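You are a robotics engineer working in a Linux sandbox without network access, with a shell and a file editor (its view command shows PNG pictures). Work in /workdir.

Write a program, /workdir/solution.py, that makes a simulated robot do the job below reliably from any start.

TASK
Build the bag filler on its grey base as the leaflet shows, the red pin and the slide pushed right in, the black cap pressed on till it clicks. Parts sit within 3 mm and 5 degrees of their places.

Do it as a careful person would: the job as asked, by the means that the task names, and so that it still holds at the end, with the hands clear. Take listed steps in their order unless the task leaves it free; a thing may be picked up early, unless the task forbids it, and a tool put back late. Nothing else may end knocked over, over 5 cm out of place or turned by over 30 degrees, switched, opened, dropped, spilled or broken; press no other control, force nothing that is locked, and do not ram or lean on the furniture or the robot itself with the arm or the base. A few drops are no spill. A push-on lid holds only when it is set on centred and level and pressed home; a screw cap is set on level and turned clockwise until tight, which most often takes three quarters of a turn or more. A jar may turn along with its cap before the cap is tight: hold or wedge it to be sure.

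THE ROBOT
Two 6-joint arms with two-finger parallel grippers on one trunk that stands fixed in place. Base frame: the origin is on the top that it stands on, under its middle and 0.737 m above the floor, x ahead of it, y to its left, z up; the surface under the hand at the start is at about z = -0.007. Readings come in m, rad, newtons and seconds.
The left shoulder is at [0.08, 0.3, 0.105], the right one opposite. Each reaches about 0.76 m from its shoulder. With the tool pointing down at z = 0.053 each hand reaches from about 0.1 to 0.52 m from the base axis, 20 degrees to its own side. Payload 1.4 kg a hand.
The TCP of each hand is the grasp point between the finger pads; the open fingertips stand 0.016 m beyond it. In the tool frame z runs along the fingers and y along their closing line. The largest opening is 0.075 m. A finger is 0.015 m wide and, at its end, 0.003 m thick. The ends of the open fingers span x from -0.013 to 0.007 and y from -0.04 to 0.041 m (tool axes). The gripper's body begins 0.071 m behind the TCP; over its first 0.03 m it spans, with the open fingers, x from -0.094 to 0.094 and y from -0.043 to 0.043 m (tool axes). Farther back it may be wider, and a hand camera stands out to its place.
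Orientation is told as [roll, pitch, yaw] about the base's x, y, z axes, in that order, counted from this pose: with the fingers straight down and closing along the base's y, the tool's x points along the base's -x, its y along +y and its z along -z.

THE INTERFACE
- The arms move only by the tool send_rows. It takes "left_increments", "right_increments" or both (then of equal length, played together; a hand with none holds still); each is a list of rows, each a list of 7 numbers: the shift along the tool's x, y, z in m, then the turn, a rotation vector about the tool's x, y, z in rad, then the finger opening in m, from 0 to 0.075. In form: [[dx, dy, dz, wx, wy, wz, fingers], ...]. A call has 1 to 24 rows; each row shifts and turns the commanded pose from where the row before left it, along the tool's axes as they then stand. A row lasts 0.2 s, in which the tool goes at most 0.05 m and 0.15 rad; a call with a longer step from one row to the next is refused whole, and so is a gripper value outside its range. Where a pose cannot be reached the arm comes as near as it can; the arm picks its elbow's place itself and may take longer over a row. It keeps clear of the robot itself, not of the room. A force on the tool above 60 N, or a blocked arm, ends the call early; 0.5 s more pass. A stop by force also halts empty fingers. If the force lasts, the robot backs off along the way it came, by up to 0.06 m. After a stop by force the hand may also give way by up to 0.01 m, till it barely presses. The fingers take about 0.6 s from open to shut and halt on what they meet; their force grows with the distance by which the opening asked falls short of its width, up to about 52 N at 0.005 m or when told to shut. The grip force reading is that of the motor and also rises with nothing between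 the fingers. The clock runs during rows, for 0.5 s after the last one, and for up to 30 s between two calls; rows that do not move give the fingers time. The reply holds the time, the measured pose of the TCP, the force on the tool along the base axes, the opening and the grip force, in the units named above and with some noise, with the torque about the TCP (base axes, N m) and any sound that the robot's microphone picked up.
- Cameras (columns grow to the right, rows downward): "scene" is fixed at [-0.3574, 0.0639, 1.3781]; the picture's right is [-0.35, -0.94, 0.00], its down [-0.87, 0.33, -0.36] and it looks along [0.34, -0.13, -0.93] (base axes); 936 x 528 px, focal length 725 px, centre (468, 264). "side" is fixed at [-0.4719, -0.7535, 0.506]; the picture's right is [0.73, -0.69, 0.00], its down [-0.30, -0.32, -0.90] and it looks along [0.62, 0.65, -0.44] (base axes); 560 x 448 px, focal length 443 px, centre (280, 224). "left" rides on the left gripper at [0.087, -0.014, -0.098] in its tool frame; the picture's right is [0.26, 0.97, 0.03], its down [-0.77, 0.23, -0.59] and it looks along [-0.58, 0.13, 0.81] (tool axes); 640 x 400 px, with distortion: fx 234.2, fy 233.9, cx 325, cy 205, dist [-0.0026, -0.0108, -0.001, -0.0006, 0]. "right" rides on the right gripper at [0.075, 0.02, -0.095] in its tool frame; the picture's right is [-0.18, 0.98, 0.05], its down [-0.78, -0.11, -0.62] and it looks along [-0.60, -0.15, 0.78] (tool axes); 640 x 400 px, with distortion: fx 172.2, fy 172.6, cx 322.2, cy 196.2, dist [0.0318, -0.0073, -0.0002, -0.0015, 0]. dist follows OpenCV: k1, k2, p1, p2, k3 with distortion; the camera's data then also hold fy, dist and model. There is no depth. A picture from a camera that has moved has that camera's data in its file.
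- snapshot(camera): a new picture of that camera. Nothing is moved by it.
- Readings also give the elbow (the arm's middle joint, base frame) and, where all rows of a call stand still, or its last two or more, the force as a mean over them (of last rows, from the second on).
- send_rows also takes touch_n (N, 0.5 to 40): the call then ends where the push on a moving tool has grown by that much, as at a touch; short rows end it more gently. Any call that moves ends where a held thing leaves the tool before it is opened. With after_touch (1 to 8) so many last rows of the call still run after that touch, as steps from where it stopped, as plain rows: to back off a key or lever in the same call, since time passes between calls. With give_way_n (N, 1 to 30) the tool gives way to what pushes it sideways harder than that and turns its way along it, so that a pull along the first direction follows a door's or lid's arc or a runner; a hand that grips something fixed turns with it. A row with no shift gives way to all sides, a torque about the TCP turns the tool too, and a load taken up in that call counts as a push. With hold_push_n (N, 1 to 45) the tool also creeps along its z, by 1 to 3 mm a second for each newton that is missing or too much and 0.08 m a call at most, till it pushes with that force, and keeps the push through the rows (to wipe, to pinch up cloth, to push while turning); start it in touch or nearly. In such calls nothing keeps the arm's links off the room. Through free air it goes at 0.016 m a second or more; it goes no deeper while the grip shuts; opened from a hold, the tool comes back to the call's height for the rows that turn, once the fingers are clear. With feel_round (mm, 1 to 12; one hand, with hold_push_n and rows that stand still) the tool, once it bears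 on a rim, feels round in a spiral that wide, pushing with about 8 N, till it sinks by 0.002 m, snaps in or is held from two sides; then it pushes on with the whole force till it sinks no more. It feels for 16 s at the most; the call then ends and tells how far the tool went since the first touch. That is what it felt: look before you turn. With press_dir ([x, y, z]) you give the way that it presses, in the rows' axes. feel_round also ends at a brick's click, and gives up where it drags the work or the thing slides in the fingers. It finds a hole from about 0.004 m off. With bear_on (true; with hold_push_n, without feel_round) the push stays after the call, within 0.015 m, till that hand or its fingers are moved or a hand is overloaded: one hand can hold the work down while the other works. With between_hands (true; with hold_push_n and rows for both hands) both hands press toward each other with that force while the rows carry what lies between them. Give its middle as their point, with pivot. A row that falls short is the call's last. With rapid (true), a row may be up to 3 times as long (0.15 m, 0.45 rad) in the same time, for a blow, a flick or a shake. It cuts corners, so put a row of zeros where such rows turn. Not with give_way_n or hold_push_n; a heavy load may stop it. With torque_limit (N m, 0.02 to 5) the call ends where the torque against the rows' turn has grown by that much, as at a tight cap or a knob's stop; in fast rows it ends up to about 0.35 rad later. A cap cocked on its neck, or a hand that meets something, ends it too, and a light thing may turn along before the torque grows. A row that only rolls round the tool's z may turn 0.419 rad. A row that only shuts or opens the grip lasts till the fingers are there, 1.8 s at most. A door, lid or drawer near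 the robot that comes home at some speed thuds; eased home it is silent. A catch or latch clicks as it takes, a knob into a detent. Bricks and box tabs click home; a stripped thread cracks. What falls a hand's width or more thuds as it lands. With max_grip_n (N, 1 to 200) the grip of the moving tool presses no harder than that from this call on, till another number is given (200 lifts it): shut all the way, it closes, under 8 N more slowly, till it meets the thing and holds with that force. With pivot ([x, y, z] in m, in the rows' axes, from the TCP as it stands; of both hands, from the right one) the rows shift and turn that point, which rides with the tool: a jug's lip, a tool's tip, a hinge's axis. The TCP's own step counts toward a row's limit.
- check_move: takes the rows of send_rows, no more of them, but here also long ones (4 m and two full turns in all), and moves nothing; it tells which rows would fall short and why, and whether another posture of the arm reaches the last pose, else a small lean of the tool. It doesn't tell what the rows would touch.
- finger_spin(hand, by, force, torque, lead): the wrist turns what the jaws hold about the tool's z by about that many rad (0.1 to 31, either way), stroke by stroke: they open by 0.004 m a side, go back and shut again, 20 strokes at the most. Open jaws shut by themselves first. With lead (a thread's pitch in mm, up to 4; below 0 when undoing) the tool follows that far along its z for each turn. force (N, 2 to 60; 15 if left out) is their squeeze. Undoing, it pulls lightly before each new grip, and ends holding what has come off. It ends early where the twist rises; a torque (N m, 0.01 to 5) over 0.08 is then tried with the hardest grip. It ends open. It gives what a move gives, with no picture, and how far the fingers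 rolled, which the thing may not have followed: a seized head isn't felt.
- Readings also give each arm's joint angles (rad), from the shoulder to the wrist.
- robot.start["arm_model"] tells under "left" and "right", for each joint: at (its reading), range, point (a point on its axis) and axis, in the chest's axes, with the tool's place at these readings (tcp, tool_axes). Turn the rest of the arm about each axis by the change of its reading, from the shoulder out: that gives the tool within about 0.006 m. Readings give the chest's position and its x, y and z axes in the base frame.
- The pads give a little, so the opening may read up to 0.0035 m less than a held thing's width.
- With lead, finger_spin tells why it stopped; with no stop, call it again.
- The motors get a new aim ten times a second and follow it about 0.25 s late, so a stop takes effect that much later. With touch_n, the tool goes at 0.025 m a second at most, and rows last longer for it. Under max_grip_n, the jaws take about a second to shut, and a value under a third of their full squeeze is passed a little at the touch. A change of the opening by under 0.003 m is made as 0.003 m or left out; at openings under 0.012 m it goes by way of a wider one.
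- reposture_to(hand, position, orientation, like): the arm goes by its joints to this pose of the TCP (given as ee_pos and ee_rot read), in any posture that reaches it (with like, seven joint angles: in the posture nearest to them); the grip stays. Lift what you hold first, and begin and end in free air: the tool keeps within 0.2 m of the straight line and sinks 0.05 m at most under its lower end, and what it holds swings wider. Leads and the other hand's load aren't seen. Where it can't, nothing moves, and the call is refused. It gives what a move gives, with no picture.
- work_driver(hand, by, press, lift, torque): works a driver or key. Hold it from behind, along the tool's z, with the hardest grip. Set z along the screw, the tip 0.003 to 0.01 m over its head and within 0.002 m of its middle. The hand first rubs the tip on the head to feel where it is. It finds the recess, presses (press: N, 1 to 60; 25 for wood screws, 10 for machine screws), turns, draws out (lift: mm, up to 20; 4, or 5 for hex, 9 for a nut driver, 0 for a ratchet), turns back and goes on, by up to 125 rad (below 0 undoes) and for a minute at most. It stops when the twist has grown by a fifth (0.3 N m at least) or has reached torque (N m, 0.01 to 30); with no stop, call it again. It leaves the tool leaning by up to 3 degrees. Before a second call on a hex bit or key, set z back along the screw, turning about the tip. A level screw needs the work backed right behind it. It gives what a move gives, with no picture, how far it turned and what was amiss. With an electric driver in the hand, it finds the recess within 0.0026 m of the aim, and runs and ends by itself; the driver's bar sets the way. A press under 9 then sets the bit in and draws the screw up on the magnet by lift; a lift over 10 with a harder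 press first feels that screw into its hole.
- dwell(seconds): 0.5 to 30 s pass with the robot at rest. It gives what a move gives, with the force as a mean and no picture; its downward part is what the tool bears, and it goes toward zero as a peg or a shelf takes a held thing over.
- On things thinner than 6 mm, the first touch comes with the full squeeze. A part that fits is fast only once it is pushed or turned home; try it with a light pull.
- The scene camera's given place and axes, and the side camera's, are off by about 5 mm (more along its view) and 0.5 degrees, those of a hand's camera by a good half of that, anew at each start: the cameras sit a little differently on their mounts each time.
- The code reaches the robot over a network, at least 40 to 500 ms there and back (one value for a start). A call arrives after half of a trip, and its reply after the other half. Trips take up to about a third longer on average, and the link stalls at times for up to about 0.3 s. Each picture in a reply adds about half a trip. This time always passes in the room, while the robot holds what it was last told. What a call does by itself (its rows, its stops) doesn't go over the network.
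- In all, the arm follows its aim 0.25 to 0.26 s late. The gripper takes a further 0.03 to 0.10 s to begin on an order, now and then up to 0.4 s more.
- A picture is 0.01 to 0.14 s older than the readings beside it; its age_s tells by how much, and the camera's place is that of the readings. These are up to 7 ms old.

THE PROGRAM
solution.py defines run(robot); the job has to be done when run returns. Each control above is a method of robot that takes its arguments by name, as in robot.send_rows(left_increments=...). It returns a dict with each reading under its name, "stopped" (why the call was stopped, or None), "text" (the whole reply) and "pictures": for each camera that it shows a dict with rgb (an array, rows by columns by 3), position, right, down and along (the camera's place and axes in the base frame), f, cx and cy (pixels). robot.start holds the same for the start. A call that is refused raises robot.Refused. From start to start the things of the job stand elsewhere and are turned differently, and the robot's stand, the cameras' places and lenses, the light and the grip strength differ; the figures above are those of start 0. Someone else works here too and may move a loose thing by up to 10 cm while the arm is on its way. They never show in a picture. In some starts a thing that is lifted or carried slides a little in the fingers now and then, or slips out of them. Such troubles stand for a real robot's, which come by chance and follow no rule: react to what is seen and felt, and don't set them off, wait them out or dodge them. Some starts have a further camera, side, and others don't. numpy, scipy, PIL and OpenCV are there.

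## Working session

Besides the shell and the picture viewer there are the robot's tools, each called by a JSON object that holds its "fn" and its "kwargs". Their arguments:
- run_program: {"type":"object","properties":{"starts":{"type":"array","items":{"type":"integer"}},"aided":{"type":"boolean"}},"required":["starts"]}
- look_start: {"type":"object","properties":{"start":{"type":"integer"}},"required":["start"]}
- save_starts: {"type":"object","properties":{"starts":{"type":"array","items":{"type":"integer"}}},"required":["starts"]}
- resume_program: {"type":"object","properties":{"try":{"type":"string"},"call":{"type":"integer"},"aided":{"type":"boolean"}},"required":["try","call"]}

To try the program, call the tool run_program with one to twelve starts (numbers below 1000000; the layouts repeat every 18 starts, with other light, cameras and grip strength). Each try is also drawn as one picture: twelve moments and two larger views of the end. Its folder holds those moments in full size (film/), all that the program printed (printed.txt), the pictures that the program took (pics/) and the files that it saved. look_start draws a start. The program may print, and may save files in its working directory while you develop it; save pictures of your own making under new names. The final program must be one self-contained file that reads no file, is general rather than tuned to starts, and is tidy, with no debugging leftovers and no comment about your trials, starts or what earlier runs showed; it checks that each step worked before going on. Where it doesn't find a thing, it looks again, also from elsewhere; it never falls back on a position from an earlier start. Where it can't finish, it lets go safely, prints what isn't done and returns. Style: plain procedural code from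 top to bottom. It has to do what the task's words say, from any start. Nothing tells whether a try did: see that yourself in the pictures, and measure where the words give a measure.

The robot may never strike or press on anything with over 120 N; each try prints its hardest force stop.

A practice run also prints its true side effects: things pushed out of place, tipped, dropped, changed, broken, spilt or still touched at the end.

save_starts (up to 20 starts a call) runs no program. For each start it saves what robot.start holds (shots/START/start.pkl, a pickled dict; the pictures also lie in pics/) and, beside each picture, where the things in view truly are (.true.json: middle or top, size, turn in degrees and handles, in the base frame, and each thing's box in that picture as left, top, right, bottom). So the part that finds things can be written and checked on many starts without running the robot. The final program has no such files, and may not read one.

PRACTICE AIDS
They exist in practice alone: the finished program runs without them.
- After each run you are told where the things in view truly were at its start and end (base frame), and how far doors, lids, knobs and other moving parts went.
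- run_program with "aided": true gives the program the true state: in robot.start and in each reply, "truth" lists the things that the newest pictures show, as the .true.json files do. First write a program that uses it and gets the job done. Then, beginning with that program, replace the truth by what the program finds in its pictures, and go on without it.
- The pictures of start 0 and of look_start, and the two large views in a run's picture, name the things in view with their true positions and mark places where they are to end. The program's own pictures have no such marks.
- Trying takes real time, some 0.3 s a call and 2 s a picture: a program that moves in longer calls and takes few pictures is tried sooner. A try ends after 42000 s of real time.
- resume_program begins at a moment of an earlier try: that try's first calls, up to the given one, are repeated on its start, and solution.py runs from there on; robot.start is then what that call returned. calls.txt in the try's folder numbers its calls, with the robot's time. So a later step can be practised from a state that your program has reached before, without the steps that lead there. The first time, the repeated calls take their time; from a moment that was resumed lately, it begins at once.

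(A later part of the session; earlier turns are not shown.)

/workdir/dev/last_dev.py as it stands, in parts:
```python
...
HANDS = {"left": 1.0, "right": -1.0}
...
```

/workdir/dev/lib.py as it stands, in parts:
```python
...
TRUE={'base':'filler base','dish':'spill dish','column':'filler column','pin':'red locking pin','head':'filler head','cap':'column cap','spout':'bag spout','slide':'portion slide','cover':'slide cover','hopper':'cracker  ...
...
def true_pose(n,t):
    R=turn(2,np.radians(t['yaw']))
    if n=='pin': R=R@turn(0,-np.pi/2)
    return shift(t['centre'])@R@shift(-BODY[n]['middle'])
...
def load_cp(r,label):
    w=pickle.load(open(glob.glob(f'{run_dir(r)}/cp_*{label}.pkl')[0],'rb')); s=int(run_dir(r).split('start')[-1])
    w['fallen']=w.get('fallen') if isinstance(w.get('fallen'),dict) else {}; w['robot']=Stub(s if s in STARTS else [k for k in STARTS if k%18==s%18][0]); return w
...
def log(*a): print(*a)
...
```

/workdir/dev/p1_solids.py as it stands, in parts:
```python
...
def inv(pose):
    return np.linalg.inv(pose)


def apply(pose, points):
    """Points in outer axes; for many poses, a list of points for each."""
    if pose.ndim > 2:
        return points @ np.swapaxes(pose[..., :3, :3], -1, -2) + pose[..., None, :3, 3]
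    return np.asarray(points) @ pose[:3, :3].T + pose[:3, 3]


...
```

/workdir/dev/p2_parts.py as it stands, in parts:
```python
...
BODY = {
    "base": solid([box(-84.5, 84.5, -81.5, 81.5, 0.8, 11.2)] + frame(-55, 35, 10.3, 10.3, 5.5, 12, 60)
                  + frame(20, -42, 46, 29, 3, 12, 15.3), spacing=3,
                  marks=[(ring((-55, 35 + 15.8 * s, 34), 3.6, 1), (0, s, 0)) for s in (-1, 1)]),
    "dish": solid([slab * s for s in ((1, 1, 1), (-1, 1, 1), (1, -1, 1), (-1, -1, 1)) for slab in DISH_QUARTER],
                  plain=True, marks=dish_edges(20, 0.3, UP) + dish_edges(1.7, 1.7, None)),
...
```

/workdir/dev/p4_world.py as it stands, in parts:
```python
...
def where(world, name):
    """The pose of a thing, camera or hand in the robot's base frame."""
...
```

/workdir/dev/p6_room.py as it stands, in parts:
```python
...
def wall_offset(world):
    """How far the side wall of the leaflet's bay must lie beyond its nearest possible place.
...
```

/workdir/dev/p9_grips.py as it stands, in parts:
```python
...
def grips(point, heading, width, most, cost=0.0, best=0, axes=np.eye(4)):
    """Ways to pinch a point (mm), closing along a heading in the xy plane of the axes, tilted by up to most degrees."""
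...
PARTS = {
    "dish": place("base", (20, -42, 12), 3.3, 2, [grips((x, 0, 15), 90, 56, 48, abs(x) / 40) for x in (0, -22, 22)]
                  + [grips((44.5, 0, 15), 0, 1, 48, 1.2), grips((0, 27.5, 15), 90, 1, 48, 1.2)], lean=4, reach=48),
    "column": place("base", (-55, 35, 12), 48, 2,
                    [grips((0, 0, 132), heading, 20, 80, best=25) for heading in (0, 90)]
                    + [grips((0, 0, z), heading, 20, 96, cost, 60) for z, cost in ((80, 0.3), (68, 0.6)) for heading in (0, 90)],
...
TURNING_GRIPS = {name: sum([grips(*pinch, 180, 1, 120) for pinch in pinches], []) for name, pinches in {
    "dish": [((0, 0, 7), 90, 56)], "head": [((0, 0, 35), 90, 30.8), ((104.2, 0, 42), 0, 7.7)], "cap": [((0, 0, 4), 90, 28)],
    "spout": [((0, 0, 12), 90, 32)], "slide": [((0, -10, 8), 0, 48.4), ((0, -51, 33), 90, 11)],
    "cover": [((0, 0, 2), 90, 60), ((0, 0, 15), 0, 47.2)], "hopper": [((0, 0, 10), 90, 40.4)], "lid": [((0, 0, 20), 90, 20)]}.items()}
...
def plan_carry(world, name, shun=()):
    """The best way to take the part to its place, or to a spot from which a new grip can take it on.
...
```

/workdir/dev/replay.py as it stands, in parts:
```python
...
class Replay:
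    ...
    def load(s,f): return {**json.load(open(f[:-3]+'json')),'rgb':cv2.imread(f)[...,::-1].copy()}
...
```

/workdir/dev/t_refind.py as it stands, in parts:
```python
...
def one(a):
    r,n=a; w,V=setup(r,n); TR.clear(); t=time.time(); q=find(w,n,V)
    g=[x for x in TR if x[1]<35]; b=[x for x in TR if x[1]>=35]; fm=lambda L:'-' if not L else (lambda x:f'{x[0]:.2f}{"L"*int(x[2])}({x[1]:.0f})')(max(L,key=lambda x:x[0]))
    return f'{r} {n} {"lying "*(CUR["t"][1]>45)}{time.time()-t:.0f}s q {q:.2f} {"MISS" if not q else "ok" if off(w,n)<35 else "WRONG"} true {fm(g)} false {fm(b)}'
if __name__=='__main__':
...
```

{"fn": "run_program", "kwargs": {"starts": [406,410,411,412,413,414,415,416,417], "aided": true}}

```text
start 406: the program ran to its end; ended at 335 s after 189 calls; force stops 0; side effects: none; picture: runs/051_start406/film.png
truly, at the start (base frame, m): filler base middle [0.32, 0.288, 0.026], turned -96.0 degrees; spill dish middle [0.456, 0.297, 0.006], turned -88.0 degrees; filler column middle [0.49, 0.605, 0.088], turned 106.0 degrees; red locking pin middle [0.287, 0.628, 0.02], turned -106.0 degrees; filler head middle [0.386, 0.476, 0.036], turned 71.0 degrees; bag spout middle [0.133, 0.199, 0.023], turned 104.0 degrees; portion slide middle [0.134, 0.062, 0.017], turned 9.0 degrees; slide cover middle [0.327, 0.028, 0.007], turned 51.0 degrees; cracker hopper middle [0.43, -0.094, 0.038], turned -71.0 degrees; hopper lid middle [0.443, 0.06, 0.01], turned -174.0 degrees; column cap middle [0.136, 0.474, 0.003], turned 160.0 degrees; black arm grip middle [0.502, -0.252, 0.004], turned -65.0 degrees; brass terminal nut middle [0.265, -0.303, 0.002], turned -104.0 degrees; heating element middle [0.375, -0.442, 0.018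], turned -99.0 degrees; jaw cover middle [0.267, -0.254, 0.001], turned -1.0 degrees; element board middle [0.375, -0.442, 0.008], turned -99.0 degrees
truly, at the end (base frame, m): filler base middle [0.32, 0.288, 0.026], turned -96.0 degrees; spill dish middle [0.276, 0.274, 0.018], turned 84.0 degrees; filler column middle [0.467, 0.771, 0.01], turned -83.0 degrees; filler head middle [0.386, 0.476, 0.036], turned 71.0 degrees; bag spout middle [0.133, 0.199, 0.023], turned 104.0 degrees; portion slide middle [0.134, 0.062, 0.017], turned 9.0 degrees; slide cover middle [0.327, 0.028, 0.007], turned 51.0 degrees; cracker hopper middle [0.43, -0.094, 0.038], turned -71.0 degrees; hopper lid middle [0.443, 0.06, 0.01], turned -174.0 degrees; column cap middle [0.136, 0.474, 0.003], turned 160.0 degrees
the column has slipped out of the fingers
not in place: column, pin, head, cap, spout, slide, cover, hopper, lid

start 410: the program ran to its end; ended at 1700 s after 698 calls; force stops 0; side effects: none; picture: runs/051_start410/film.png
truly, at the start (base frame, m): filler base middle [0.319, 0.174, 0.024], turned -99.0 degrees; spill dish middle [0.232, -0.017, 0.004], turned -124.0 degrees; filler column middle [0.457, 0.6, 0.078], turned 94.0 degrees; red locking pin middle [0.278, 0.478, 0.018], turned -94.0 degrees; filler head middle [0.435, 0.421, 0.034], turned 46.0 degrees; bag spout middle [0.151, 0.05, 0.021], turned 90.0 degrees; portion slide middle [0.159, -0.189, 0.015], turned 82.0 degrees; slide cover middle [0.465, 0.177, 0.005], turned -98.0 degrees; cracker hopper middle [0.415, -0.219, 0.036], turned -62.0 degrees; hopper lid middle [0.366, -0.077, 0.008], turned -100.0 degrees; column cap middle [0.171, 0.423, 0.001],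 turned -8.0 degrees; insulating bar middle [0.256, -0.329, 0.0], turned -8.0 degrees; black arm grip middle [0.455, -0.434, 0.003], turned -112.0 degrees; brass terminal nut middle [0.265, -0.473, 0.001], turned -73.0 degrees; jaw cover middle [0.21, -0.413, 0.0], turned 17.0 degrees; filler parts board middle [0.372, 0.401, 0.009], turned -94.0 degrees
truly, at the end (base frame, m): filler base middle [0.319, 0.174, 0.024], turned -99.0 degrees; spill dish middle [0.273, 0.161, 0.016], turned -99.0 degrees; filler column middle [0.362, 0.222, 0.09], turned -99.0 degrees; red locking pin middle [0.357, 0.223, 0.028], turned -100.0 degrees; filler head middle [0.327, 0.181, 0.123], turned -99.0 degrees; bag spout middle [0.274, 0.161, 0.091], turned 155.0 degrees; portion slide middle [0.356, 0.146, 0.144], turned -99.0 degrees; slide cover middle [0.349, 0.147, 0.155], turned 81.0 degrees; cracker hopper middle [0.348, 0.146, 0.192], turned -15.0 degrees; hopper lid middle [0.346, 0.144, 0.241], turned -64.0 degrees; column cap middle [0.361, 0.221, 0.173], turned -108.0 degrees
the bag filler is built

start 411: the program ran to its end; ended at 1424 s after 635 calls; force stops 0; side effects: none; picture: runs/051_start411/film.png
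truly, at the start (base frame, m): filler base middle [0.304, 0.033, 0.025], turned -173.0 degrees; spill dish middle [0.46, 0.066, 0.005], turned -84.0 degrees; filler column middle [0.558, 0.34, 0.079], turned -141.0 degrees; red locking pin middle [0.165, 0.334, 0.019], turned -74.0 degrees; filler head middle [0.271, 0.296, 0.035], turned -88.0 degrees; bag spout middle [0.34, -0.089, 0.022], turned 28.0 degrees; portion slide middle [0.332, -0.286, 0.016], turned -173.0 degrees; slide cover middle [0.157, -0.129, 0.006], turned -168.0 degrees; cracker hopper middle [0.585, -0.199, 0.037], turned -168.0 degrees; hopper lid middle [0.467, -0.097, 0.009], turned -77.0 degrees; column cap middle [0.089, 0.14, 0.002], turned -2.0 degrees; insulating bar middle [0.373, -0.394, 0.001], turned 41.0 degrees; filler parts board middle [0.279, 0.293, 0.01], turned -74.0 degrees; black arm grip middle [0.556, -0.372, 0.004], turned -40.0 degrees; jaw cover middle [0.411, -0.479, 0.0], turned 12.0 degrees; brass terminal nut middle [0.453, -0.547, 0.002], turned -119.0 degrees
truly, at the end (base frame, m): filler base middle [0.304, 0.033, 0.025], turned -173.0 degrees; spill dish middle [0.278, 0.072, 0.017], turned 7.0 degrees; filler column middle [0.363, 0.005, 0.091], turned -173.0 degrees; red locking pin middle [0.363, 0.011, 0.029], turned -176.0 degrees; filler head middle [0.313, 0.027, 0.124], turned -173.0 degrees; bag spout middle [0.278, 0.071, 0.092], turned 5.0 degrees; portion slide middle [0.288, -0.011, 0.144], turned -173.0 degrees; slide cover middle [0.287, -0.005, 0.156], turned -173.0 degrees; cracker hopper middle [0.286, -0.006, 0.193], turned -136.0 degrees; hopper lid middle [0.285, -0.006, 0.242], turned -54.0 degrees; column cap middle [0.362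, 0.005, 0.174], turned -69.0 degrees
the bag filler is built

start 412: the program ran to its end; ended at 1108 s after 537 calls; force stops 0; side effects: none; picture: runs/051_start412/film.png
truly, at the start (base frame, m): filler base middle [0.328, 0.112, 0.026], turned -100.0 degrees; spill dish middle [0.161, 0.004, 0.006], turned 35.0 degrees; filler column middle [0.384, 0.537, 0.08], turned -139.0 degrees; red locking pin middle [0.316, 0.431, 0.02], turned -94.0 degrees; filler head middle [0.393, 0.345, 0.036], turned -100.0 degrees; bag spout middle [0.28, -0.079, 0.023], turned 8.0 degrees; portion slide middle [0.283, -0.199, 0.017], turned 3.0 degrees; slide cover middle [0.471, 0.05, 0.007], turned -38.0 degrees; cracker hopper middle [0.499, -0.245, 0.038], turned -24.0 degrees; hopper lid middle [0.439, -0.105, 0.01], turned -87.0 degrees; column cap middle [0.17, 0.247, 0.003], turned -33.0 degrees; filler parts board middle [0.41, 0.354, 0.011], turned -94.0 degrees; black arm grip middle [0.429, -0.39, 0.005], turned -112.0 degrees; insulating bar middle [0.279, -0.32, 0.002], turned -36.0 degrees; jaw cover middle [0.286, -0.422, 0.002], turned -15.0 degrees; brass terminal nut middle [0.301, -0.516, 0.003], turned -58.0 degrees
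truly, at the end (base frame, m): filler base middle [0.328, 0.112, 0.026], turned -100.0 degrees; spill dish middle [0.282, 0.1, 0.018], turned 81.0 degrees; filler column middle [0.371, 0.16, 0.092], turned -100.0 degrees; red locking pin middle [0.366, 0.161, 0.03], turned -99.0 degrees; filler head middle [0.335, 0.119, 0.125], turned -100.0 degrees; bag spout middle [0.283, 0.099, 0.093], turned 58.0 degrees; portion slide middle [0.365, 0.085, 0.145], turned -100.0 degrees; slide cover middle [0.357, 0.085, 0.157], turned -100.0 degrees; cracker hopper middle [0.357, 0.084, 0.194], turned 24.0 degrees; hopper lid middle [0.355, 0.082, 0.243], turned -113.0 degrees; column cap middle [0.37, 0.159, 0.175], turned -88.0 degrees
the bag filler is built

start 413: the program ran to its end; ended at 1160 s after 573 calls; force stops 0; side effects: none; picture: runs/051_start413/film.png
truly, at the start (base frame, m): filler base middle [0.32, 0.232, 0.024], turned -85.0 degrees; spill dish middle [0.13, 0.15, 0.004], turned 82.0 degrees; filler column middle [0.365, 0.39, 0.086], turned -146.0 degrees; red locking pin middle [0.256, 0.557, 0.018], turned -88.0 degrees; filler head middle [0.414, 0.595, 0.032], turned 102.0 degrees; bag spout middle [0.358, -0.031, 0.021], turned 23.0 degrees; portion slide middle [0.127, -0.011, 0.015], turned 140.0 degrees; slide cover middle [0.464, 0.232, 0.005], turned 15.0 degrees; cracker hopper middle [0.545, -0.065, 0.036], turned 164.0 degrees; hopper lid middle [0.455, 0.096, 0.008], turned -106.0 degrees; column cap middle [0.145, 0.41, 0.001], turned 69.0 degrees; jaw cover middle [0.341, -0.3, -0.001], turned 1.0 degrees; insulating bar middle [0.343, -0.214, 0.0], turned -7.0 degrees; black arm grip middle [0.511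, -0.254, 0.002], turned -63.0 degrees; brass terminal nut middle [0.33, -0.407, 0.0], turned -78.0 degrees; brass terminal nut middle [0.234, -0.379, 0.0], turned -123.0 degrees
truly, at the end (base frame, m): filler base middle [0.32, 0.232, 0.024], turned -85.0 degrees; spill dish middle [0.281, 0.208, 0.016], turned 95.0 degrees; filler column middle [0.349, 0.29, 0.09], turned 95.0 degrees; red locking pin middle [0.344, 0.289, 0.027], turned -81.0 degrees; filler head middle [0.326, 0.241, 0.123], turned -85.0 degrees; bag spout middle [0.28, 0.208, 0.091], turned 73.0 degrees; portion slide middle [0.363, 0.215, 0.143], turned -85.0 degrees; slide cover middle [0.356, 0.213, 0.155], turned -85.0 degrees; cracker hopper middle [0.356, 0.211, 0.192], turned -175.0 degrees; hopper lid middle [0.357, 0.21, 0.241], turned -133.0 degrees; column cap middle [0.349, 0.289, 0.173], turned -43.0 degrees
the dish has slipped out of the fingers
the bag filler is built

start 414: the program ran to its end; ended at 1300 s after 579 calls; force stops 0; side effects: none; picture: runs/051_start414/film.png
truly, at the start (base frame, m): filler base middle [0.242, -0.124, 0.023], turned 76.0 degrees; spill dish middle [0.046, -0.147, 0.003], turned 15.0 degrees; filler column middle [0.049, 0.138, 0.077], turned -128.0 degrees; red locking pin middle [0.223, 0.253, 0.017], turned -96.0 degrees; filler head middle [0.339, 0.193, 0.033], turned 24.0 degrees; bag spout middle [-0.031, -0.45, 0.02], turned -32.0 degrees; portion slide middle [0.215, -0.292, 0.014], turned -145.0 degrees; slide cover middle [0.392, -0.024, 0.004], turned 1.0 degrees; cracker hopper middle [0.276, -0.45, 0.035], turned -26.0 degrees; hopper lid middle [0.335, -0.289, 0.007], turned -90.0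 degrees; column cap middle [0.194, 0.131, 0.008], turned 12.0 degrees; filler parts board middle [0.313, 0.173, 0.008], turned -96.0 degrees; filler leaflet middle [0.541, -0.133, 0.126], turned -95.0 degrees; insulating bar middle [0.206, -0.556, -0.001], turned -3.0 degrees; black arm grip middle [0.372, -0.63, 0.001], turned -97.0 degrees; jaw cover middle [0.187, -0.627, -0.002], turned -6.0 degrees
truly, at the end (base frame, m): filler base middle [0.242, -0.124, 0.023], turned 76.0 degrees; spill dish middle [0.287, -0.115, 0.015], turned 75.0 degrees; filler column middle [0.195, -0.168, 0.089], turned 76.0 degrees; red locking pin middle [0.2, -0.17, 0.027], turned 72.0 degrees; filler head middle [0.234, -0.13, 0.122], turned 76.0 degrees; bag spout middle [0.287, -0.115, 0.089], turned 119.0 degrees; portion slide middle [0.208, -0.092, 0.142], turned 76.0 degrees; slide cover middle [0.214, -0.095, 0.154], turned 76.0 degrees; cracker hopper middle [0.214, -0.093, 0.191], turned 64.0 degrees; hopper lid middle [0.215, -0.092, 0.24], turned -44.0 degrees; column cap middle [0.196, -0.167, 0.172], turned 23.0 degrees
the bag filler is built

start 415: the program ran to its end; ended at 1166 s after 498 calls; force stops 0; side effects: none; picture: runs/051_start415/film.png
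truly, at the start (base frame, m): filler base middle [0.248, 0.185, 0.021], turned -81.0 degrees; spill dish middle [0.39, 0.224, 0.001], turned -98.0 degrees; filler column middle [0.325, 0.657, 0.075], turned -163.0 degrees; red locking pin middle [0.153, 0.521, 0.015], turned -85.0 degrees; filler head middle [0.255, 0.429, 0.031], turned -120.0 degrees; bag spout middle [0.041, 0.107, 0.018], turned 58.0 degrees; portion slide middle [0.275, -0.023, 0.012], turned 12.0 degrees; slide cover middle [0.381, -0.039, 0.002], turned 176.0 degrees; cracker hopper middle [0.531, -0.109, 0.033], turned 123.0 degrees; hopper lid middle [0.417, 0.073, 0.005], turned -93.0 degrees; column cap middle [0.137, 0.401, 0.006], turned 10.0 degrees; jaw cover middle [0.36, -0.311, -0.004], turned 10.0 degrees; brass terminal nut middle [0.371, -0.362, -0.002], turned -82.0 degrees; insulating bar middle [0.389, -0.219, -0.003], turned 11.0 degrees; filler leaflet middle [0.567, 0.268, 0.124], turned -80.0 degrees; black arm grip middle [0.561, -0.245, 0.0], turned -81.0 degrees
truly, at the end (base frame, m): filler base middle [0.248, 0.186, 0.021], turned -81.0 degrees; spill dish middle [0.209, 0.159, 0.013], turned -81.0 degrees; filler column middle [0.274, 0.245, 0.087], turned 99.0 degrees; red locking pin middle [0.269, 0.244, 0.025], turned -78.0 degrees; filler head middle [0.254, 0.195, 0.12], turned -81.0 degrees; bag spout middle [0.209, 0.159, 0.088], turned 128.0 degrees; portion slide middle [0.293, 0.17, 0.14], turned -81.0 degrees; slide cover middle [0.286, 0.17, 0.152], turned -81.0 degrees; cracker hopper middle [0.286, 0.168, 0.189], turned 166.0 degrees; hopper lid middle [0.287, 0.166, 0.238], turned -158.0 degrees; column cap middle [0.274, 0.244, 0.17],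 turned -130.0 degrees
the bag filler is built

start 416: the program ran to its end; ended at 1063 s after 452 calls; force stops 0; side effects: none; picture: runs/051_start416/film.png
truly, at the start (base frame, m): filler base middle [0.338, 0.083, 0.026], turned -102.0 degrees; spill dish middle [0.314, -0.229, 0.006], turned 61.0 degrees; filler column middle [0.5, 0.419, 0.088], turned 123.0 degrees; red locking pin middle [0.373, 0.423, 0.02], turned -102.0 degrees; filler head middle [0.38, 0.279, 0.03], turned 171.0 degrees; bag spout middle [0.168, -0.041, 0.023], turned -120.0 degrees; portion slide middle [0.159, -0.163, 0.017], turned -170.0 degrees; slide cover middle [0.459, -0.024, 0.007], turned -105.0 degrees; cracker hopper middle [0.461, -0.285, 0.038], turned -136.0 degrees; hopper lid middle [0.352, -0.077, 0.01], turned -124.0 degrees; column cap middle [0.201, 0.366, 0.003], turned 27.0 degrees; filler parts board middle [0.455, 0.334, 0.011], turned -102.0 degrees; insulating bar middle [0.234, -0.374, 0.002], turned -20.0 degrees; black arm grip middle [0.446, -0.493, 0.004], turned -60.0 degrees; jaw cover middle [0.221, -0.436, 0.001], turned -24.0 degrees; brass terminal nut middle [0.173, -0.485, 0.002], turned -66.0 degrees
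truly, at the end (base frame, m): filler base middle [0.339, 0.082, 0.026], turned -102.0 degrees; spill dish middle [0.294, 0.072, 0.018], turned 77.0 degrees; filler column middle [0.385, 0.128, 0.092], turned 78.0 degrees; red locking pin middle [0.379, 0.13, 0.029], turned -106.0 degrees; filler head middle [0.347, 0.089, 0.125], turned -102.0 degrees; bag spout middle [0.293, 0.071, 0.093], turned -57.0 degrees; portion slide middle [0.375, 0.053, 0.145], turned -103.0 degrees; slide cover middle [0.367, 0.053, 0.157], turned -102.0 degrees; cracker hopper middle [0.367, 0.052, 0.194], turned -105.0 degrees; hopper lid middle [0.366, 0.05, 0.243], turned -138.0 degrees; column cap middle [0.384, 0.127, 0.175], turned -61.0 degrees
the bag filler is built

start 417: the program ran to its end; ended at 1259 s after 605 calls; force stops 0; side effects: none; picture: runs/051_start417/film.png
truly, at the start (base frame, m): filler base middle [0.336, 0.051, 0.026], turned -99.0 degrees; spill dish middle [0.475, 0.08, 0.006], turned 85.0 degrees; filler column middle [0.385, 0.192, 0.08], turned -10.0 degrees; red locking pin middle [0.343, 0.396, 0.02], turned -99.0 degrees; filler head middle [0.404, 0.304, 0.036], turned -107.0 degrees; bag spout middle [0.215, -0.066, 0.023], turned -173.0 degrees; portion slide middle [0.31, -0.226, 0.017], turned 154.0 degrees; slide cover middle [0.109, 0.057, 0.007], turned -90.0 degrees; cracker hopper middle [0.543, -0.255, 0.038], turned 113.0 degrees; hopper lid middle [0.452, -0.117, 0.01], turned -101.0 degrees; column cap middle [0.261, 0.393, 0.003], turned -97.0 degrees; filler parts board middle [0.43, 0.312, 0.011], turned -99.0 degrees; insulating bar middle [0.288, -0.4, 0.002], turned 5.0 degrees; black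 arm grip middle [0.443, -0.461, 0.004], turned -127.0 degrees; jaw cover middle [0.192, -0.468, 0.001], turned -21.0 degrees; brass terminal nut middle [0.243, -0.569, 0.002], turned -61.0 degrees
truly, at the end (base frame, m): filler base middle [0.336, 0.051, 0.026], turned -99.0 degrees; spill dish middle [0.293, 0.038, 0.018], turned -99.0 degrees; filler column middle [0.379, 0.099, 0.092], turned -99.0 degrees; red locking pin middle [0.374, 0.101, 0.029], turned -111.0 degrees; filler head middle [0.344, 0.058, 0.124], turned -99.0 degrees; bag spout middle [0.291, 0.038, 0.092], turned -117.0 degrees; portion slide middle [0.373, 0.024, 0.145], turned -100.0 degrees; slide cover middle [0.366, 0.024, 0.157], turned -99.0 degrees; cracker hopper middle [0.365, 0.024, 0.194], turned 148.0 degrees; hopper lid middle [0.365, 0.022, 0.243], turned -80.0 degrees; column cap middle [0.379, 0.099, 0.175], turned -166.0 degrees
the bag filler is built
```

```bash
cd /workdir/dev; export OMP_NUM_THREADS=1 OPENBLAS_NUM_THREADS=1; python3 judge.py '051*'; sed -n '/checkpoint column/,$p' ../runs/051_start406/log.txt | cut -c1-200 | head -50; ls ../runs/051_start406 | grep cp_
```

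```text
051_start406 189 calls BAD dis1.6 column[-441, 61, -82, 13, 87] pin[-280, -98, -10, 0, 0] head[256, -22, -7, -13, 0]
051_start410 698 calls BAD dis1.5 col1.0 pin0.9 hea0.3 cap2.4 spo1.0 sli1.2 cov2.0 hop1.9 lid[2, -2, -1, 0, 2]
051_start411 635 calls OK dis1.2 col0.4 pin1.0 hea0.7 cap2.2 spo1.2 sli0.9 cov1.5 hop1.9 lid1.2
051_start412 537 calls BAD dis1.3 col1.1 pin0.8 hea0.4 cap2.4 spo1.4 sli1.3 cov1.5 hop1.6 lid[2, -2, -1, 0, 1]
051_start413 573 calls OK dis1.3 col1.2 pin1.0 hea1.0 cap2.2 spo0.4 sli0.8 cov2.0 hop2.5 lid1.6
051_start414 579 calls OK dis0.8 col1.0 pin0.5 hea0.5 cap2.4 spo2.3 sli1.8 cov1.2 hop2.5 lid1.6
051_start415 498 calls OK dis1.0 col0.9 pin1.2 hea0.5 cap2.2 spo1.1 sli2.0 cov1.4 hop2.5 lid2.3
051_start416 452 calls OK dis1.0 col0.7 pin0.8 hea1.0 cap2.4 spo0.2 sli0.9 cov2.6 hop1.6 lid2.3
051_start417 605 calls OK dis1.7 col1.0 pin0.7 hea1.1 cap2.0 spo1.0 sli0.8 cov1.6 hop1.4 lid2.1
[97] == checkpoint column 387s
[98]  viewpoints 6.0 [1.0 9.4]
[100]  see l100 board 70 71 moved [-0.2 -0.1 0.1 0.1 -0.0 0.0] err [1.0 1.9 -2.3] yaw 0.2 tilt 0.1/0
[100]  see l100 column 69 70 moved [-0.1 -0.3 0.2 -0.0 -0.1 -0.3] err [0.0 3.0 -1.8] yaw 0.1 tilt 0.2/0
[100]  viewpoints 6.0 [0.9 inf]
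[102]  see l102 column 71 moved [0.1 -0.0 0.0 0.0 -0.1 -0.1] err [-0.1 3.0 -1.8] yaw 0.0 tilt 0.3/0
[102]  hole True
[102] column left cost 2.2 spots 0 [84.8 -0.0 109.1] [-0.0 0.6 -0.8] [-1.0 -0.0 0.0]
[107]  see l107 column 66 69 moved [0.0 -0.0 -0.0 0.1 0.1 0.3] err [0.0 2.9 -1.8] yaw 0.3 tilt 0.2/0
[109]  see l109 column 61 62 moved [-0.0 0.0 0.0 -0.0 -0.0 0.0] err [-0.0 2.9 -1.8] yaw 0.3 tilt 0.2/0
[112]     send_rows {} stopped in row 6 (left hand): the held thing left the tool; the commanded pose is now the measured one
[112] the column has slipped out of the fingers
[113]  viewpoints 6.0 [1.5 7.0]
[117]  find column 1.59 6s [477.3 691.0 3.2]
[117]  viewpoints 6.0 [0.5 inf]
[119]  see l119 column 74 74 moved [0.0 -0.1 -0.0 -0.4 0.5 -0.1] err [-0.4 3.0 -1.3] yaw -37.1 tilt 86.3/87
[119]  viewpoints 6.0 [0.7 inf]
[121]  see l121 column 78 moved [0.1 -0.1 0.4 -0.0 0.5 0.1] err [-0.4 3.0 -0.9] yaw -32.1 tilt 86.2/87
[121]  hole True
[121] column left cost inf spots 0 [130.0 0.0 30.9] [0.0 -1.0 -0.2] [1.0 0.0 0.0]
[122]  viewpoints 6.0 [0.2 inf]
[124]  see l124 column 76 76 moved [0.1 0.0 -0.3 0.1 -0.1 0.1] err [-0.4 2.9 -1.1] yaw -32.7 tilt 86.2/87
[124]  viewpoints 6.0 [0.8 inf]
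[126]  see l126 column 73 moved [0.1 -0.0 -0.2 -0.1 0.0 -0.0] err [-0.2 2.9 -1.4] yaw -33.0 tilt 86.2/87
[126]  hole True
[126] column left cost inf spots 0 [130.0 0.0 30.9] [0.0 -1.0 -0.2] [1.0 0.0 0.0]
[127]  viewpoints 6.0 [0.5 7.6]
[129]  see l129 column 74 74 moved [-0.1 -0.0 0.0 0.0 -0.0 -0.0] err [-0.3 2.9 -1.3] yaw -33.1 tilt 86.2/87
[129]  viewpoints 6.0 [0.7 inf]
[131]  see l131 column 80 moved [-0.1 -0.1 0.0 -0.0 0.1 -0.0] err [-0.3 2.8 -1.3] yaw -32.0 tilt 86.2/87
[131]  hole True
[131] column left cost inf spots 0 [130.0 0.0 30.9] [0.0 -1.0 -0.2] [1.0 0.0 0.0]
[132]  viewpoints 6.0 [0.5 inf]
[134]  see l134 column 74 74 moved [0.0 0.0 0.0 -0.0 -0.1 0.0] err [-0.3 2.9 -1.3] yaw -32.9 tilt 86.3/87
[134]  viewpoints 6.0 [0.6 inf]
[136]  see l136 column 76 moved [-0.1 -0.2 0.0 -0.0 0.1 -0.0] err [-0.3 2.7 -1.3] yaw -32.4 tilt 86.3/87
[136]  hole True
[136] column left cost inf spots 0 [130.0 0.0 30.9] [0.0 -1.0 -0.2] [1.0 0.0 0.0]
[137]  viewpoints 6.0 [0.3 inf]
[139]  see l139 column 74 74 moved [0.0 0.0 -0.0 0.0 -0.0 0.1] err [-0.3 2.7 -1.3] yaw -32.7 tilt 86.3/87
[139]  viewpoints 6.0 [0.6 inf]
[141]  see l141 column 83 moved [-0.0 0.0 -0.0 -0.0 0.1 -0.0] err [-0.4 2.7 -1.3] yaw -31.7 tilt 86.3/87
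[141]  hole True
[141] column left cost inf spots 0 [130.0 0.0 30.9] [0.0 -1.0 -0.2] [1.0 0.0 0.0]
[142]  viewpoints 6.0 [0.5 inf]
[144]  see l144 column 67 66 moved [0.0 -0.0 0.1 -0.0 -0.0 -0.0] err [-0.3 2.7 -1.3] yaw -32.2 tilt 86.3/87
[144]  viewpoints 6.0 [0.8 inf]
[146]  see l146 column 79 moved [-0.1 -0.1 0.1 -0.0 0.1 -0.0] err [-0.4 2.6 -1.2] yaw -31.6 tilt 86.3/87
[146]  hole True
[146] column left cost inf spots 0 [130.0 0.0 30.9] [0.0 -1.0 -0.2] [1.0 0.0 0.0]
cp_0040_dish.pkl
cp_0097_column.pkl
cp_0189_end.pkl
```

View /workdir/runs/051_start406/film.png

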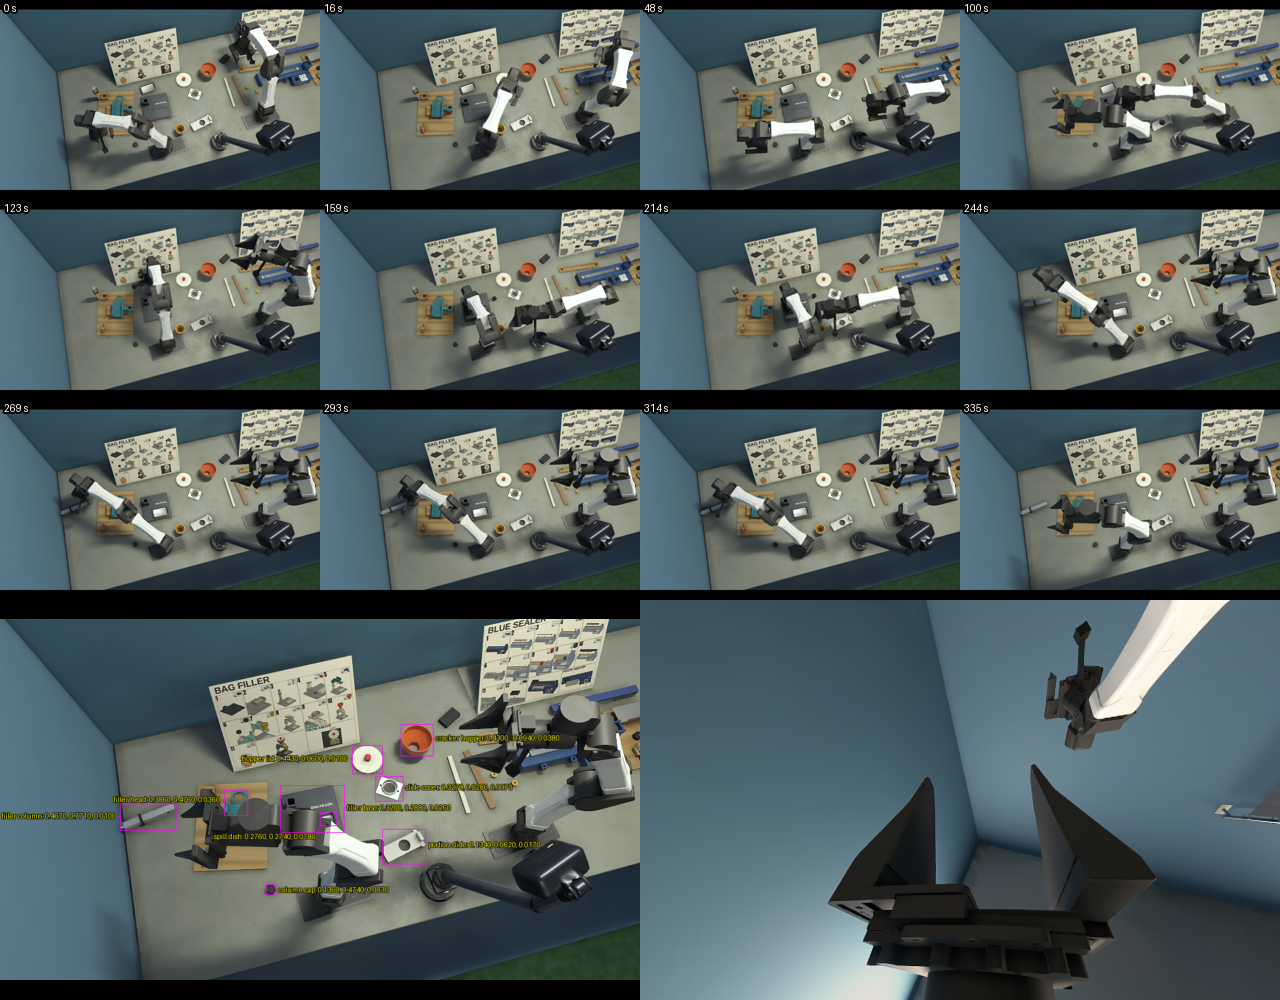

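```bash
cd /workdir/dev; export OMP_NUM_THREADS=1 OPENBLAS_NUM_THREADS=1; cat > t.py <<'E'
from lib import *
np.set_printoptions(linewidth=220, formatter={'float': lambda x: f'{x:.1f}'})
N={v:k for k,v in TRUE.items()}
def goal(n): return np.eye(4) if n=='base' else goal(PARTS[n]['parent'])@PARTS[n]['pose']
A={k:[] for k in PARTS}
for d in sorted(sum([glob.glob(f'/workdir/runs/{r}') for r in ('048*','049*','051*')],[])):
    if '406' in d: continue
    L=pickle.load(open(d+'/log.pkl','rb')); last={}
    for n,name,kw,rep in L:
        if name!='snapshot' or not rep.get('truth'): continue
        ts=rep['truth']['things'] if isinstance(rep['truth'],dict) else rep['truth']; T={N[t['name']]:t for t in ts if t['name'] in N}
        if 'base' not in T: continue
        B=true_pose('base',T['base'])
        for k,t in T.items():
            if k in PARTS: last[k]=np.r_[(apply(inv(B),t['centre'])-apply(goal(k),BODY[k]['middle']))*1e3,t['tilt']*(k!='pin')]; tt=t
    for k in last: A[k].append(last[k])
for k in A: a=np.array(A[k]); print(k,len(a),'mean',a.mean(0),'sd',a.std(0),'max norm',np.linalg.norm(a[:,:3],axis=1).max().round(1), 'tilts',a[:,3].astype(int))
print(tt)
print(np.array(A['lid']).T)
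E
python3 t.py; cat p2_parts.py
```

```text
dish 26 mean [0.3 -0.0 0.5 0.1] sd [0.7 0.8 0.4 0.6] max norm 2.8 tilts [0 0 0 0 0 0 0 0 0 0 0 0 0 0 0 0 0 3 0 0 0 0 0 0 0 0]
column 26 mean [0.6 -0.2 0.4 1.0] sd [0.4 0.4 0.0 0.0] max norm 1.2 tilts [1 1 1 1 1 1 1 1 1 1 1 1 1 1 1 1 1 1 1 1 1 1 1 1 1 1]
pin 26 mean [0.1 -1.4 -0.1 0.0] sd [0.7 0.6 0.5 0.0] max norm 3.1 tilts [0 0 0 0 0 0 0 0 0 0 0 0 0 0 0 0 0 0 0 0 0 0 0 0 0 0]
head 26 mean [0.6 -0.1 0.1 1.2] sd [0.4 0.4 0.5 0.4] max norm 1.6 tilts [2 1 2 1 2 1 2 1 1 1 1 1 1 1 1 1 1 1 2 1 1 1 2 1 1 1]
cap 26 mean [1.4 -0.4 2.4 1.0] sd [0.5 0.6 0.0 0.0] max norm 3.4 tilts [1 1 1 1 1 1 1 1 1 1 1 1 1 1 1 1 1 1 1 1 1 1 1 1 1 1]
spout 26 mean [-0.2 0.4 0.1 1.2] sd [0.6 0.6 0.5 0.4] max norm 2.0 tilts [2 1 2 1 2 1 2 1 1 1 1 1 1 1 1 1 1 1 2 1 1 1 2 1 1 1]
slide 26 mean [1.1 -0.3 -0.3 1.2] sd [0.7 0.5 0.3 0.4] max norm 2.7 tilts [2 1 2 1 2 1 2 1 1 1 1 1 1 1 1 1 1 1 2 1 1 1 2 1 1 1]
cover 26 mean [1.3 -0.5 -0.8 1.2] sd [0.6 0.8 0.2 0.4] max norm 2.9 tilts [2 1 2 1 2 1 2 1 1 1 1 1 1 1 1 1 1 1 2 1 1 1 2 1 1 1]
hopper 26 mean [2.8 -0.6 0.1 1.3] sd [0.9 1.1 0.2 0.4] max norm 4.6 tilts [2 1 2 1 2 1 2 1 1 1 1 1 1 1 1 1 1 1 2 1 1 1 2 1 1 2]
lid 26 mean [4.1 -0.9 -0.6 1.3] sd [1.3 1.2 0.2 0.4] max norm 6.6 tilts [2 1 2 1 2 1 2 1 1 1 1 1 1 1 1 1 1 1 2 1 1 1 2 1 1 2]
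{'name': 'column cap', 'centre': [0.379, 0.099, 0.175], 'size': [0.028, 0.028, 0.014], 'yaw': -166.0, 'tilt': 1, 'foot_top_z': [0.168, 0.182]}
[[3.9 4.9 3.1 6.1 2.4 1.6 3.6 4.6 1.5 3.8 2.4 5.0 5.2 3.1 4.2 4.8 3.5 2.4 5.4 3.6 4.9 5.2 4.6 5.9 5.7 4.1]
 [-2.1 -0.3 0.1 -1.5 -0.5 -1.8 0.4 -1.1 -1.6 -0.3 -0.6 -0.7 -1.7 -0.9 1.3 -2.0 0.4 0.4 -3.6 1.4 -3.2 -0.1 -1.1 0.4 -1.9 -1.8]
 [-0.6 -0.6 -0.6 0.4 -0.6 -0.6 -0.6 -0.6 -0.6 -0.6 -0.6 -0.6 -0.6 -0.6 -0.6 -0.6 -0.6 -0.6 -0.6 -0.6 -0.6 -0.6 -0.6 -0.6 -0.6 -0.6]
 [2.0 1.0 2.0 1.0 2.0 1.0 2.0 1.0 1.0 1.0 1.0 1.0 1.0 1.0 1.0 1.0 1.0 1.0 2.0 1.0 1.0 1.0 2.0 1.0 1.0 2.0]]
# ---------------------------------------------------------------- the things, in mm, each in its own frame

UP, DOWN = np.array([0.0, 0, 1]), np.array([0.0, 0, -1])
DISH_QUARTER = [np.array([(0, 0, 0), (41, 0, 0), (41, 20, 0), (37, 24, 0), (0, 24, 0),
                          (0, 0, 4), (44.6, 0, 4), (44.6, 21.5, 4), (38.5, 27.6, 4), (0, 27.6, 4)])] + [
    np.array([(x - inner * (x > 0), y - inner * (y > 0), z) for x, y in ends for inner in (0, 1) for z in (4, 19.9)])
    for ends in (((0, 27.6), (38.5, 27.6)), ((38.5, 27.6), (44.6, 21.5)), ((44.6, 21.5), (44.6, 0)))]


def dish_edges(height, inset, facing):
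    """The dish's rounded outline at one height; it faces outward where no other way is given."""
    radius, edges = 9.7 - inset, []
    for quarter, (x, y) in enumerate(((1, 1), (-1, 1), (-1, -1), (1, -1))):
        edges.append(ring((35.3 * x, 18.3 * y, height), radius, 2, 2, quarter * np.pi / 2, (quarter + 1) * np.pi / 2))
    for s in (-1, 1):
        edges.append(line((35.3 * s, (inset - 28) * s, height), (-35.3 * s, (inset - 28) * s, height)))
        edges.append(line(((45 - inset) * s, 18.3 * s, height), ((45 - inset) * s, -18.3 * s, height)))
    return [(edge, unit(edge[0] * [1, 2, 0]) if facing is None else facing) for edge in edges]


def finger(side):
    """A finger, with its inner face at y = 0."""
    blade = [(-6, 0, 16), (6.5, 0, 16), (-6, 2.5, 16), (6.5, 2.5, 16), (-45, 0, -34), (6.7, 0, -14), (6.7, 7.5, -14),
             (-29, 7.5, -14), (6.7, 0, -34), (6.7, 15, -34), (-45, 13, -34)]
    root = [(-45, 0, -34), (6.7, 0, -34), (6.7, 15, -34), (-45, 13, -34), (7, 22.5, -51), (7, 28, -62), (7, 3, -62),
            (-70, 0, -62), (-70, 26, -62), (-60, 0, -52)]
    edges = [((-5.4, 0, 16), (-45.6, 1.3, -33.6)), ((6.5, 1.6, 16), (6.7, 7.1, -14)),
             ((6.7, 7.1, -14), (7.1, 22.2, -51.2)), ((7.1, 22.2, -51.2), (1.2, 28.1, -61)),
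             ((-5.4, 0, 16), (6.5, 1.6, 16))] + [((1.2, 28.1, -61), (6.5, 5.1, -63.2))] * (side < 0)
    flip = np.array([1, side, 1])
    return solid([blade * flip, root * flip, box(-91, -60, 0, 24, -66, -58) * flip], plain=True,
                 marks=[(line(a * flip, b * flip, 2.5), (20, 0, -20)) for a, b in edges])


SHEET = [(-210, -96, 0), (210, -96, 0), (210, 52, 263), (-210, 52, 263)]
BODY = {
    "base": solid([box(-84.5, 84.5, -81.5, 81.5, 0.8, 11.2)] + frame(-55, 35, 10.3, 10.3, 5.5, 12, 60)
                  + frame(20, -42, 46, 29, 3, 12, 15.3), spacing=3,
                  marks=[(ring((-55, 35 + 15.8 * s, 34), 3.6, 1), (0, s, 0)) for s in (-1, 1)]),
    "dish": solid([slab * s for s in ((1, 1, 1), (-1, 1, 1), (1, -1, 1), (-1, -1, 1)) for slab in DISH_QUARTER],
                  plain=True, marks=dish_edges(20, 0.3, UP) + dish_edges(1.7, 1.7, None)),
    "column": solid([box(-10, 10, -10, 10, 0, 158), box(-15, 15, -15, 15, 100.6, 107.2)],
                    [(0, 0, [(0, 158), (5, 158), (5, 168), (0, 168)])],
                    marks=[(ring((0, 10 * s, 22), 3.6, 1), (0, s, 0)) for s in (-1, 1)]),
    "pin": solid(turned=[(0, 0, [(0, 0), (9, 0), (9, 15.3), (2.8, 15.3), (2.8, 50), (1, 54), (0, 54)])], spacing=1.5),
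    "head": solid(frame(0, 0, 10.2, 10.2, 5.2, 22.2, 60)
                  + [box(15.4, 42.6, -9, 9, 22.2, 50), box(42.6, 108, -45, 47, 22.2, 31.8),
                     box(42.6, 50.3, -45, 47, 31.8, 52.5), box(100.3, 108, -45, 47, 31.8, 52.5),
                     box(63, 87.6, -45, -38.5, 0, 22.2), box(63, 87.6, -57, -45, 0, 7)],
                  [(75.3, -77.2, [(17.8, 0), (26, 0), (26, 7), (17.8, 7)])]
                  + [(75.3 + x, 0, [(0, 52.5), (2.3, 52.5), (2.3, 62), (0, 64)]) for x in (-28.8, 28.8)], spacing=2.5),
    "cap": solid(turned=[(0, 0, [(0, 0), (14, 0), (14, 12), (11.6, 14), (0, 14)])], spacing=1.5),
    "spout": solid(turned=[(0, 0, [(14, 0), (16, 0), (16, 34), (27, 34), (27, 54), (24, 54), (24, 44.3), (14, 34.5)])]),
    "slide": solid([box(-24.2, 24.2, -45.6, 69, 0, 20.4), box(-29, 29, -57, -45.6, 0, 20.4),
                    box(-13.3, 13.3, -56.6, -45.6, 20.4, 42)],
                   marks=[(ring((0, 0, 20.4), 17.6), UP), (ring((0, 0, 0), 17.6), DOWN)]),
    "cover": solid([box(-36, 36, -30, 30, 0, 5.1)], [(0, 0, [(21.5, 5.1), (23.6, 5.1), (23.6, 22), (21.5, 22)])],
                   marks=[(ring((x, 0, 5.1), radius), UP) for x, radius in ((0, 18.9), (-28.7, 2.8), (28.7, 2.8))]),
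    "hopper": solid(turned=[(0, 0, [(18.4, 0), (20.2, 0), (20.2, 23.5), (48, 58), (48, 84), (45.3, 84), (45.3, 59.6), (18.4, 24.2)])],
                    spacing=3),
    "lid": solid(turned=[(0, 0, [(0, 0), (42, 0), (42, 6.3), (49, 6.3), (49, 9.5), (9.5, 10), (9.9, 28), (0, 28)])],
                 spacing=2.5),
    "board": solid([box(-110, 110, -140, 140, 0, 8), box(-54, 56, -21, 39, 8, 30), box(-82, -60, -108, -78, 8, 22)]
                   + frame(-71, 103, 10.8, 10.8, 7.2, 8, 30), spacing=6),
    "leaflet": solid([np.array([(x, y, z) for x in (-210, 210) for y, z in ((-96, 0), (52, 263), (96, 0))], float)],
                     marks=[(line(a, b, 5), (0, -9, 4)) for a, b in zip(SHEET, SHEET[1:] + SHEET[:1])], plain=True, spacing=10),
}
WEIGHT = {"column": 2.5, "head": 8.0, "slide": 1.3, "cover": 0.6, "hopper": 0.8, "dish": 0.6}
FINGER = {side: finger(side) for side in (-1, 1)}
PALM = solid([box(-96, 8, -50, 50, -92, -62), box(-77, -11, -33, 33, -200, -92)], plain=True, spacing=10)
CAMERA = solid([box(-20, 20, -20, 20, -25, 15)], plain=True, spacing=10)
ARM_LINKS = [solid([box(*sides)], plain=True, spacing=10) for sides in (
    (-40, 55, -45, 45, -110, 35), (-38, 38, -50, 50, -30, 300), (-45, 285, -44, 44, 15, 100), (-35, 118, -45, 45, -48, 98))]
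ELBOW = solid([], [(0, 0, [(0, -80), (33, -80), (80, -33), (80, 33), (33, 80), (0, 80)])], plain=True, spacing=20)
STAND = [(solid(blocks, turned, plain=True, spacing=20), np.eye(4)) for blocks, turned in (
    ([], [(0, 0, [(0, -10), (54, -10), (54, 50), (42, 55), (42, 115), (0, 115)])]),
    ([np.vstack([box(-28, 18, -22, 22, 100, 101), box(-180, -128, -22, 22, 540, 541)])], []),
    ([box(-170, -55, -60, 60, 600, 715), box(-180, -128, -22, 22, 540, 600)], []),
    *[([box(20, 100, y - 105, y + 105, -10, 22), box(20, 100, y - 42, y + 42, 22, 70)], []) for y in (-300, 300)])]
```

```bash
cd /workdir/dev; export OMP_NUM_THREADS=1 OPENBLAS_NUM_THREADS=1; cat >> t.py <<'E'
print()
for k in ('spout','slide','cover','hopper','lid','cap'):
    p=PARTS[k]['parent']; a,b=np.array(A[k]),np.array(A[p]); arm=(apply(goal(k),BODY[k]['middle'])-apply(goal(p),BODY[p]['middle']))*1e3
    w=np.cross([0,0,1],[0.96,-0.27,0])*np.radians(1.35 if k!='cap' else 0.75)
    d=a[:,:3]-b[:,:3]-np.cross(w,arm); print(k,'mean',d.mean(0),np.sort(np.linalg.norm(d[:,:2],axis=1))[::-1][:10])
E
python3 t.py | tail -6; grep -h "let go" ../runs/051_start41[02]/log.txt | tail -30 | cut -c1-120 | tail -8
```

```text
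spout mean [0.0 0.2 1.0] [1.6 1.6 1.5 1.5 1.4 1.4 1.2 1.2 1.1 1.0]
slide mean [0.1 -0.1 0.0] [1.6 1.5 1.4 1.3 1.1 1.1 1.1 1.1 0.8 0.7]
cover mean [-0.0 -0.2 -0.4] [1.6 1.5 1.3 1.3 1.2 1.2 1.1 1.0 0.9 0.9]
hopper mean [0.7 0.1 0.9] [1.9 1.7 1.6 1.6 1.6 1.5 1.5 1.5 1.4 1.3]
lid mean [0.1 0.1 -0.7] [1.8 1.8 1.4 1.4 1.3 1.2 1.2 1.2 1.2 1.1]
cap mean [-0.2 0.1 2.0] [1.1 1.1 1.1 1.1 1.1 0.7 0.6 0.6 0.5 0.5]
[382] let go True [-0.2 -6.5 0.6 0.3 -0.0 -0.3] 4.144894669634291
[382] let go True [-0.2 -6.5 0.6 0.3 -0.0 -0.3] 4.144894669634291
[455] let go True [-0.5 0.4 0.3 0.9 0.3 -0.5] 0.271765003716958
[455] let go True [-0.5 0.4 0.3 0.9 0.3 -0.5] 0.271765003716958
[491] let go True [2.2 -0.4 0.8 -0.3 -0.4 0.0] 0.7255599122118228
[491] let go True [2.2 -0.4 0.8 -0.3 -0.4 0.0] 0.7255599122118228
[528] let go True [0.5 -1.3 0.7 0.5 0.2 -0.2] 0.5383671160858685
[528] let go True [0.5 -1.3 0.7 0.5 0.2 -0.2] 0.5383671160858685
```

```bash
cd /workdir/dev; export OMP_NUM_THREADS=1 OPENBLAS_NUM_THREADS=1; sed -n 92,104p lib.py; cat > t.py <<'E'
from lib import *
import time
np.set_printoptions(linewidth=220, formatter={'float': lambda x: f'{x:.2f}'})
w=load_cp('051_start406','end'); w['failed']={h:[] for h in HANDS}
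print(where(w,'column'), w['wall'], wall_offset(w))
def rep(w):
    t=time.time(); p=plan_carry(w,'column'); T=where(w,'column')@p['twist']@p['grip']['pose']
    print(p['cost'],p['hand'],p['grip']['pose'][:3,3]*1e3,p['grip']['pose'][:3,2],'tool z',T[:3,2],[ (s[:3,3],s[:3,2]) for s in p['spots']],f'{time.time()-t:.0f}s')
rep(w)
for zs in ((80,),(68,),(45,),(68,45,25)):
    TURNING_GRIPS['column']=sum([grips((0,0,z),h,20,180,1,120) for z in zs for h in (0,90)],[])
    print(zs); rep(w)
E
python3 t.py
```

```text
def load_cp(r,label):
    w=pickle.load(open(glob.glob(f'{run_dir(r)}/cp_*{label}.pkl')[0],'rb')); s=int(run_dir(r).split('start')[-1])
    w['fallen']=w.get('fallen') if isinstance(w.get('fallen'),dict) else {}; w['robot']=Stub(s if s in STARTS else [k for k in STARTS if k%18==s%18][0]); return w
def reads_at(r,n):
    L=pickle.load(open(run_dir(r)+'/log.pkl','rb')); rep=[l[3] for l in L if l[0]<=n and l[1]=='send_rows'][-1]; return {h:read_pose(rep,h) for h in HANDS},rep
def log(*a): print(*a)
def truth_at(r,c,n):
    out=None
    for k,name,kw,rep in pickle.load(open(run_dir(r)+'/log.pkl','rb')):
        if k<=c and rep.get('truth'):
            for t in (rep['truth']['things'] if isinstance(rep['truth'],dict) else rep['truth']):
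                if t['name']==TRUE[n]: out=(t['centre'],t['tilt'],t['yaw'])
    return out
[[0.03 -0.99 -0.13 0.48]
 [0.07 -0.13 0.99 0.69]
 [-1.00 -0.04 0.07 0.00]
 [0.00 0.00 0.00 1.00]] 0.0 0.084387215791909
inf left [-0.00 7.88 133.39] [0.00 -0.98 -0.17] tool z [1.00 -0.05 0.03] [] 1s
(80,)
21.7369406522159 left [7.07 0.00 71.57] [-0.64 -0.00 0.77] tool z [-0.08 0.80 -0.59] [(array([0.09, -0.09, 0.00]), array([1.00, -0.00, 0.05]))] 14s
(68,)
inf left [-0.00 7.88 133.39] [0.00 -0.98 -0.17] tool z [1.00 -0.05 0.03] [] 2s
(45,)
23.780991873418564 left [8.17 0.00 37.64] [-0.74 -0.00 0.67] tool z [-0.06 0.71 -0.70] [(array([0.23, 0.05, 0.00]), array([-0.00, -1.00, 0.05]))] 14s
(68, 45, 25)
20.70242084394063 left [8.17 0.00 17.64] [-0.74 -0.00 0.67] tool z [-0.06 0.71 -0.70] [(array([0.12, -0.09, 0.00]), array([1.00, -0.00, 0.05]))] 15s
```

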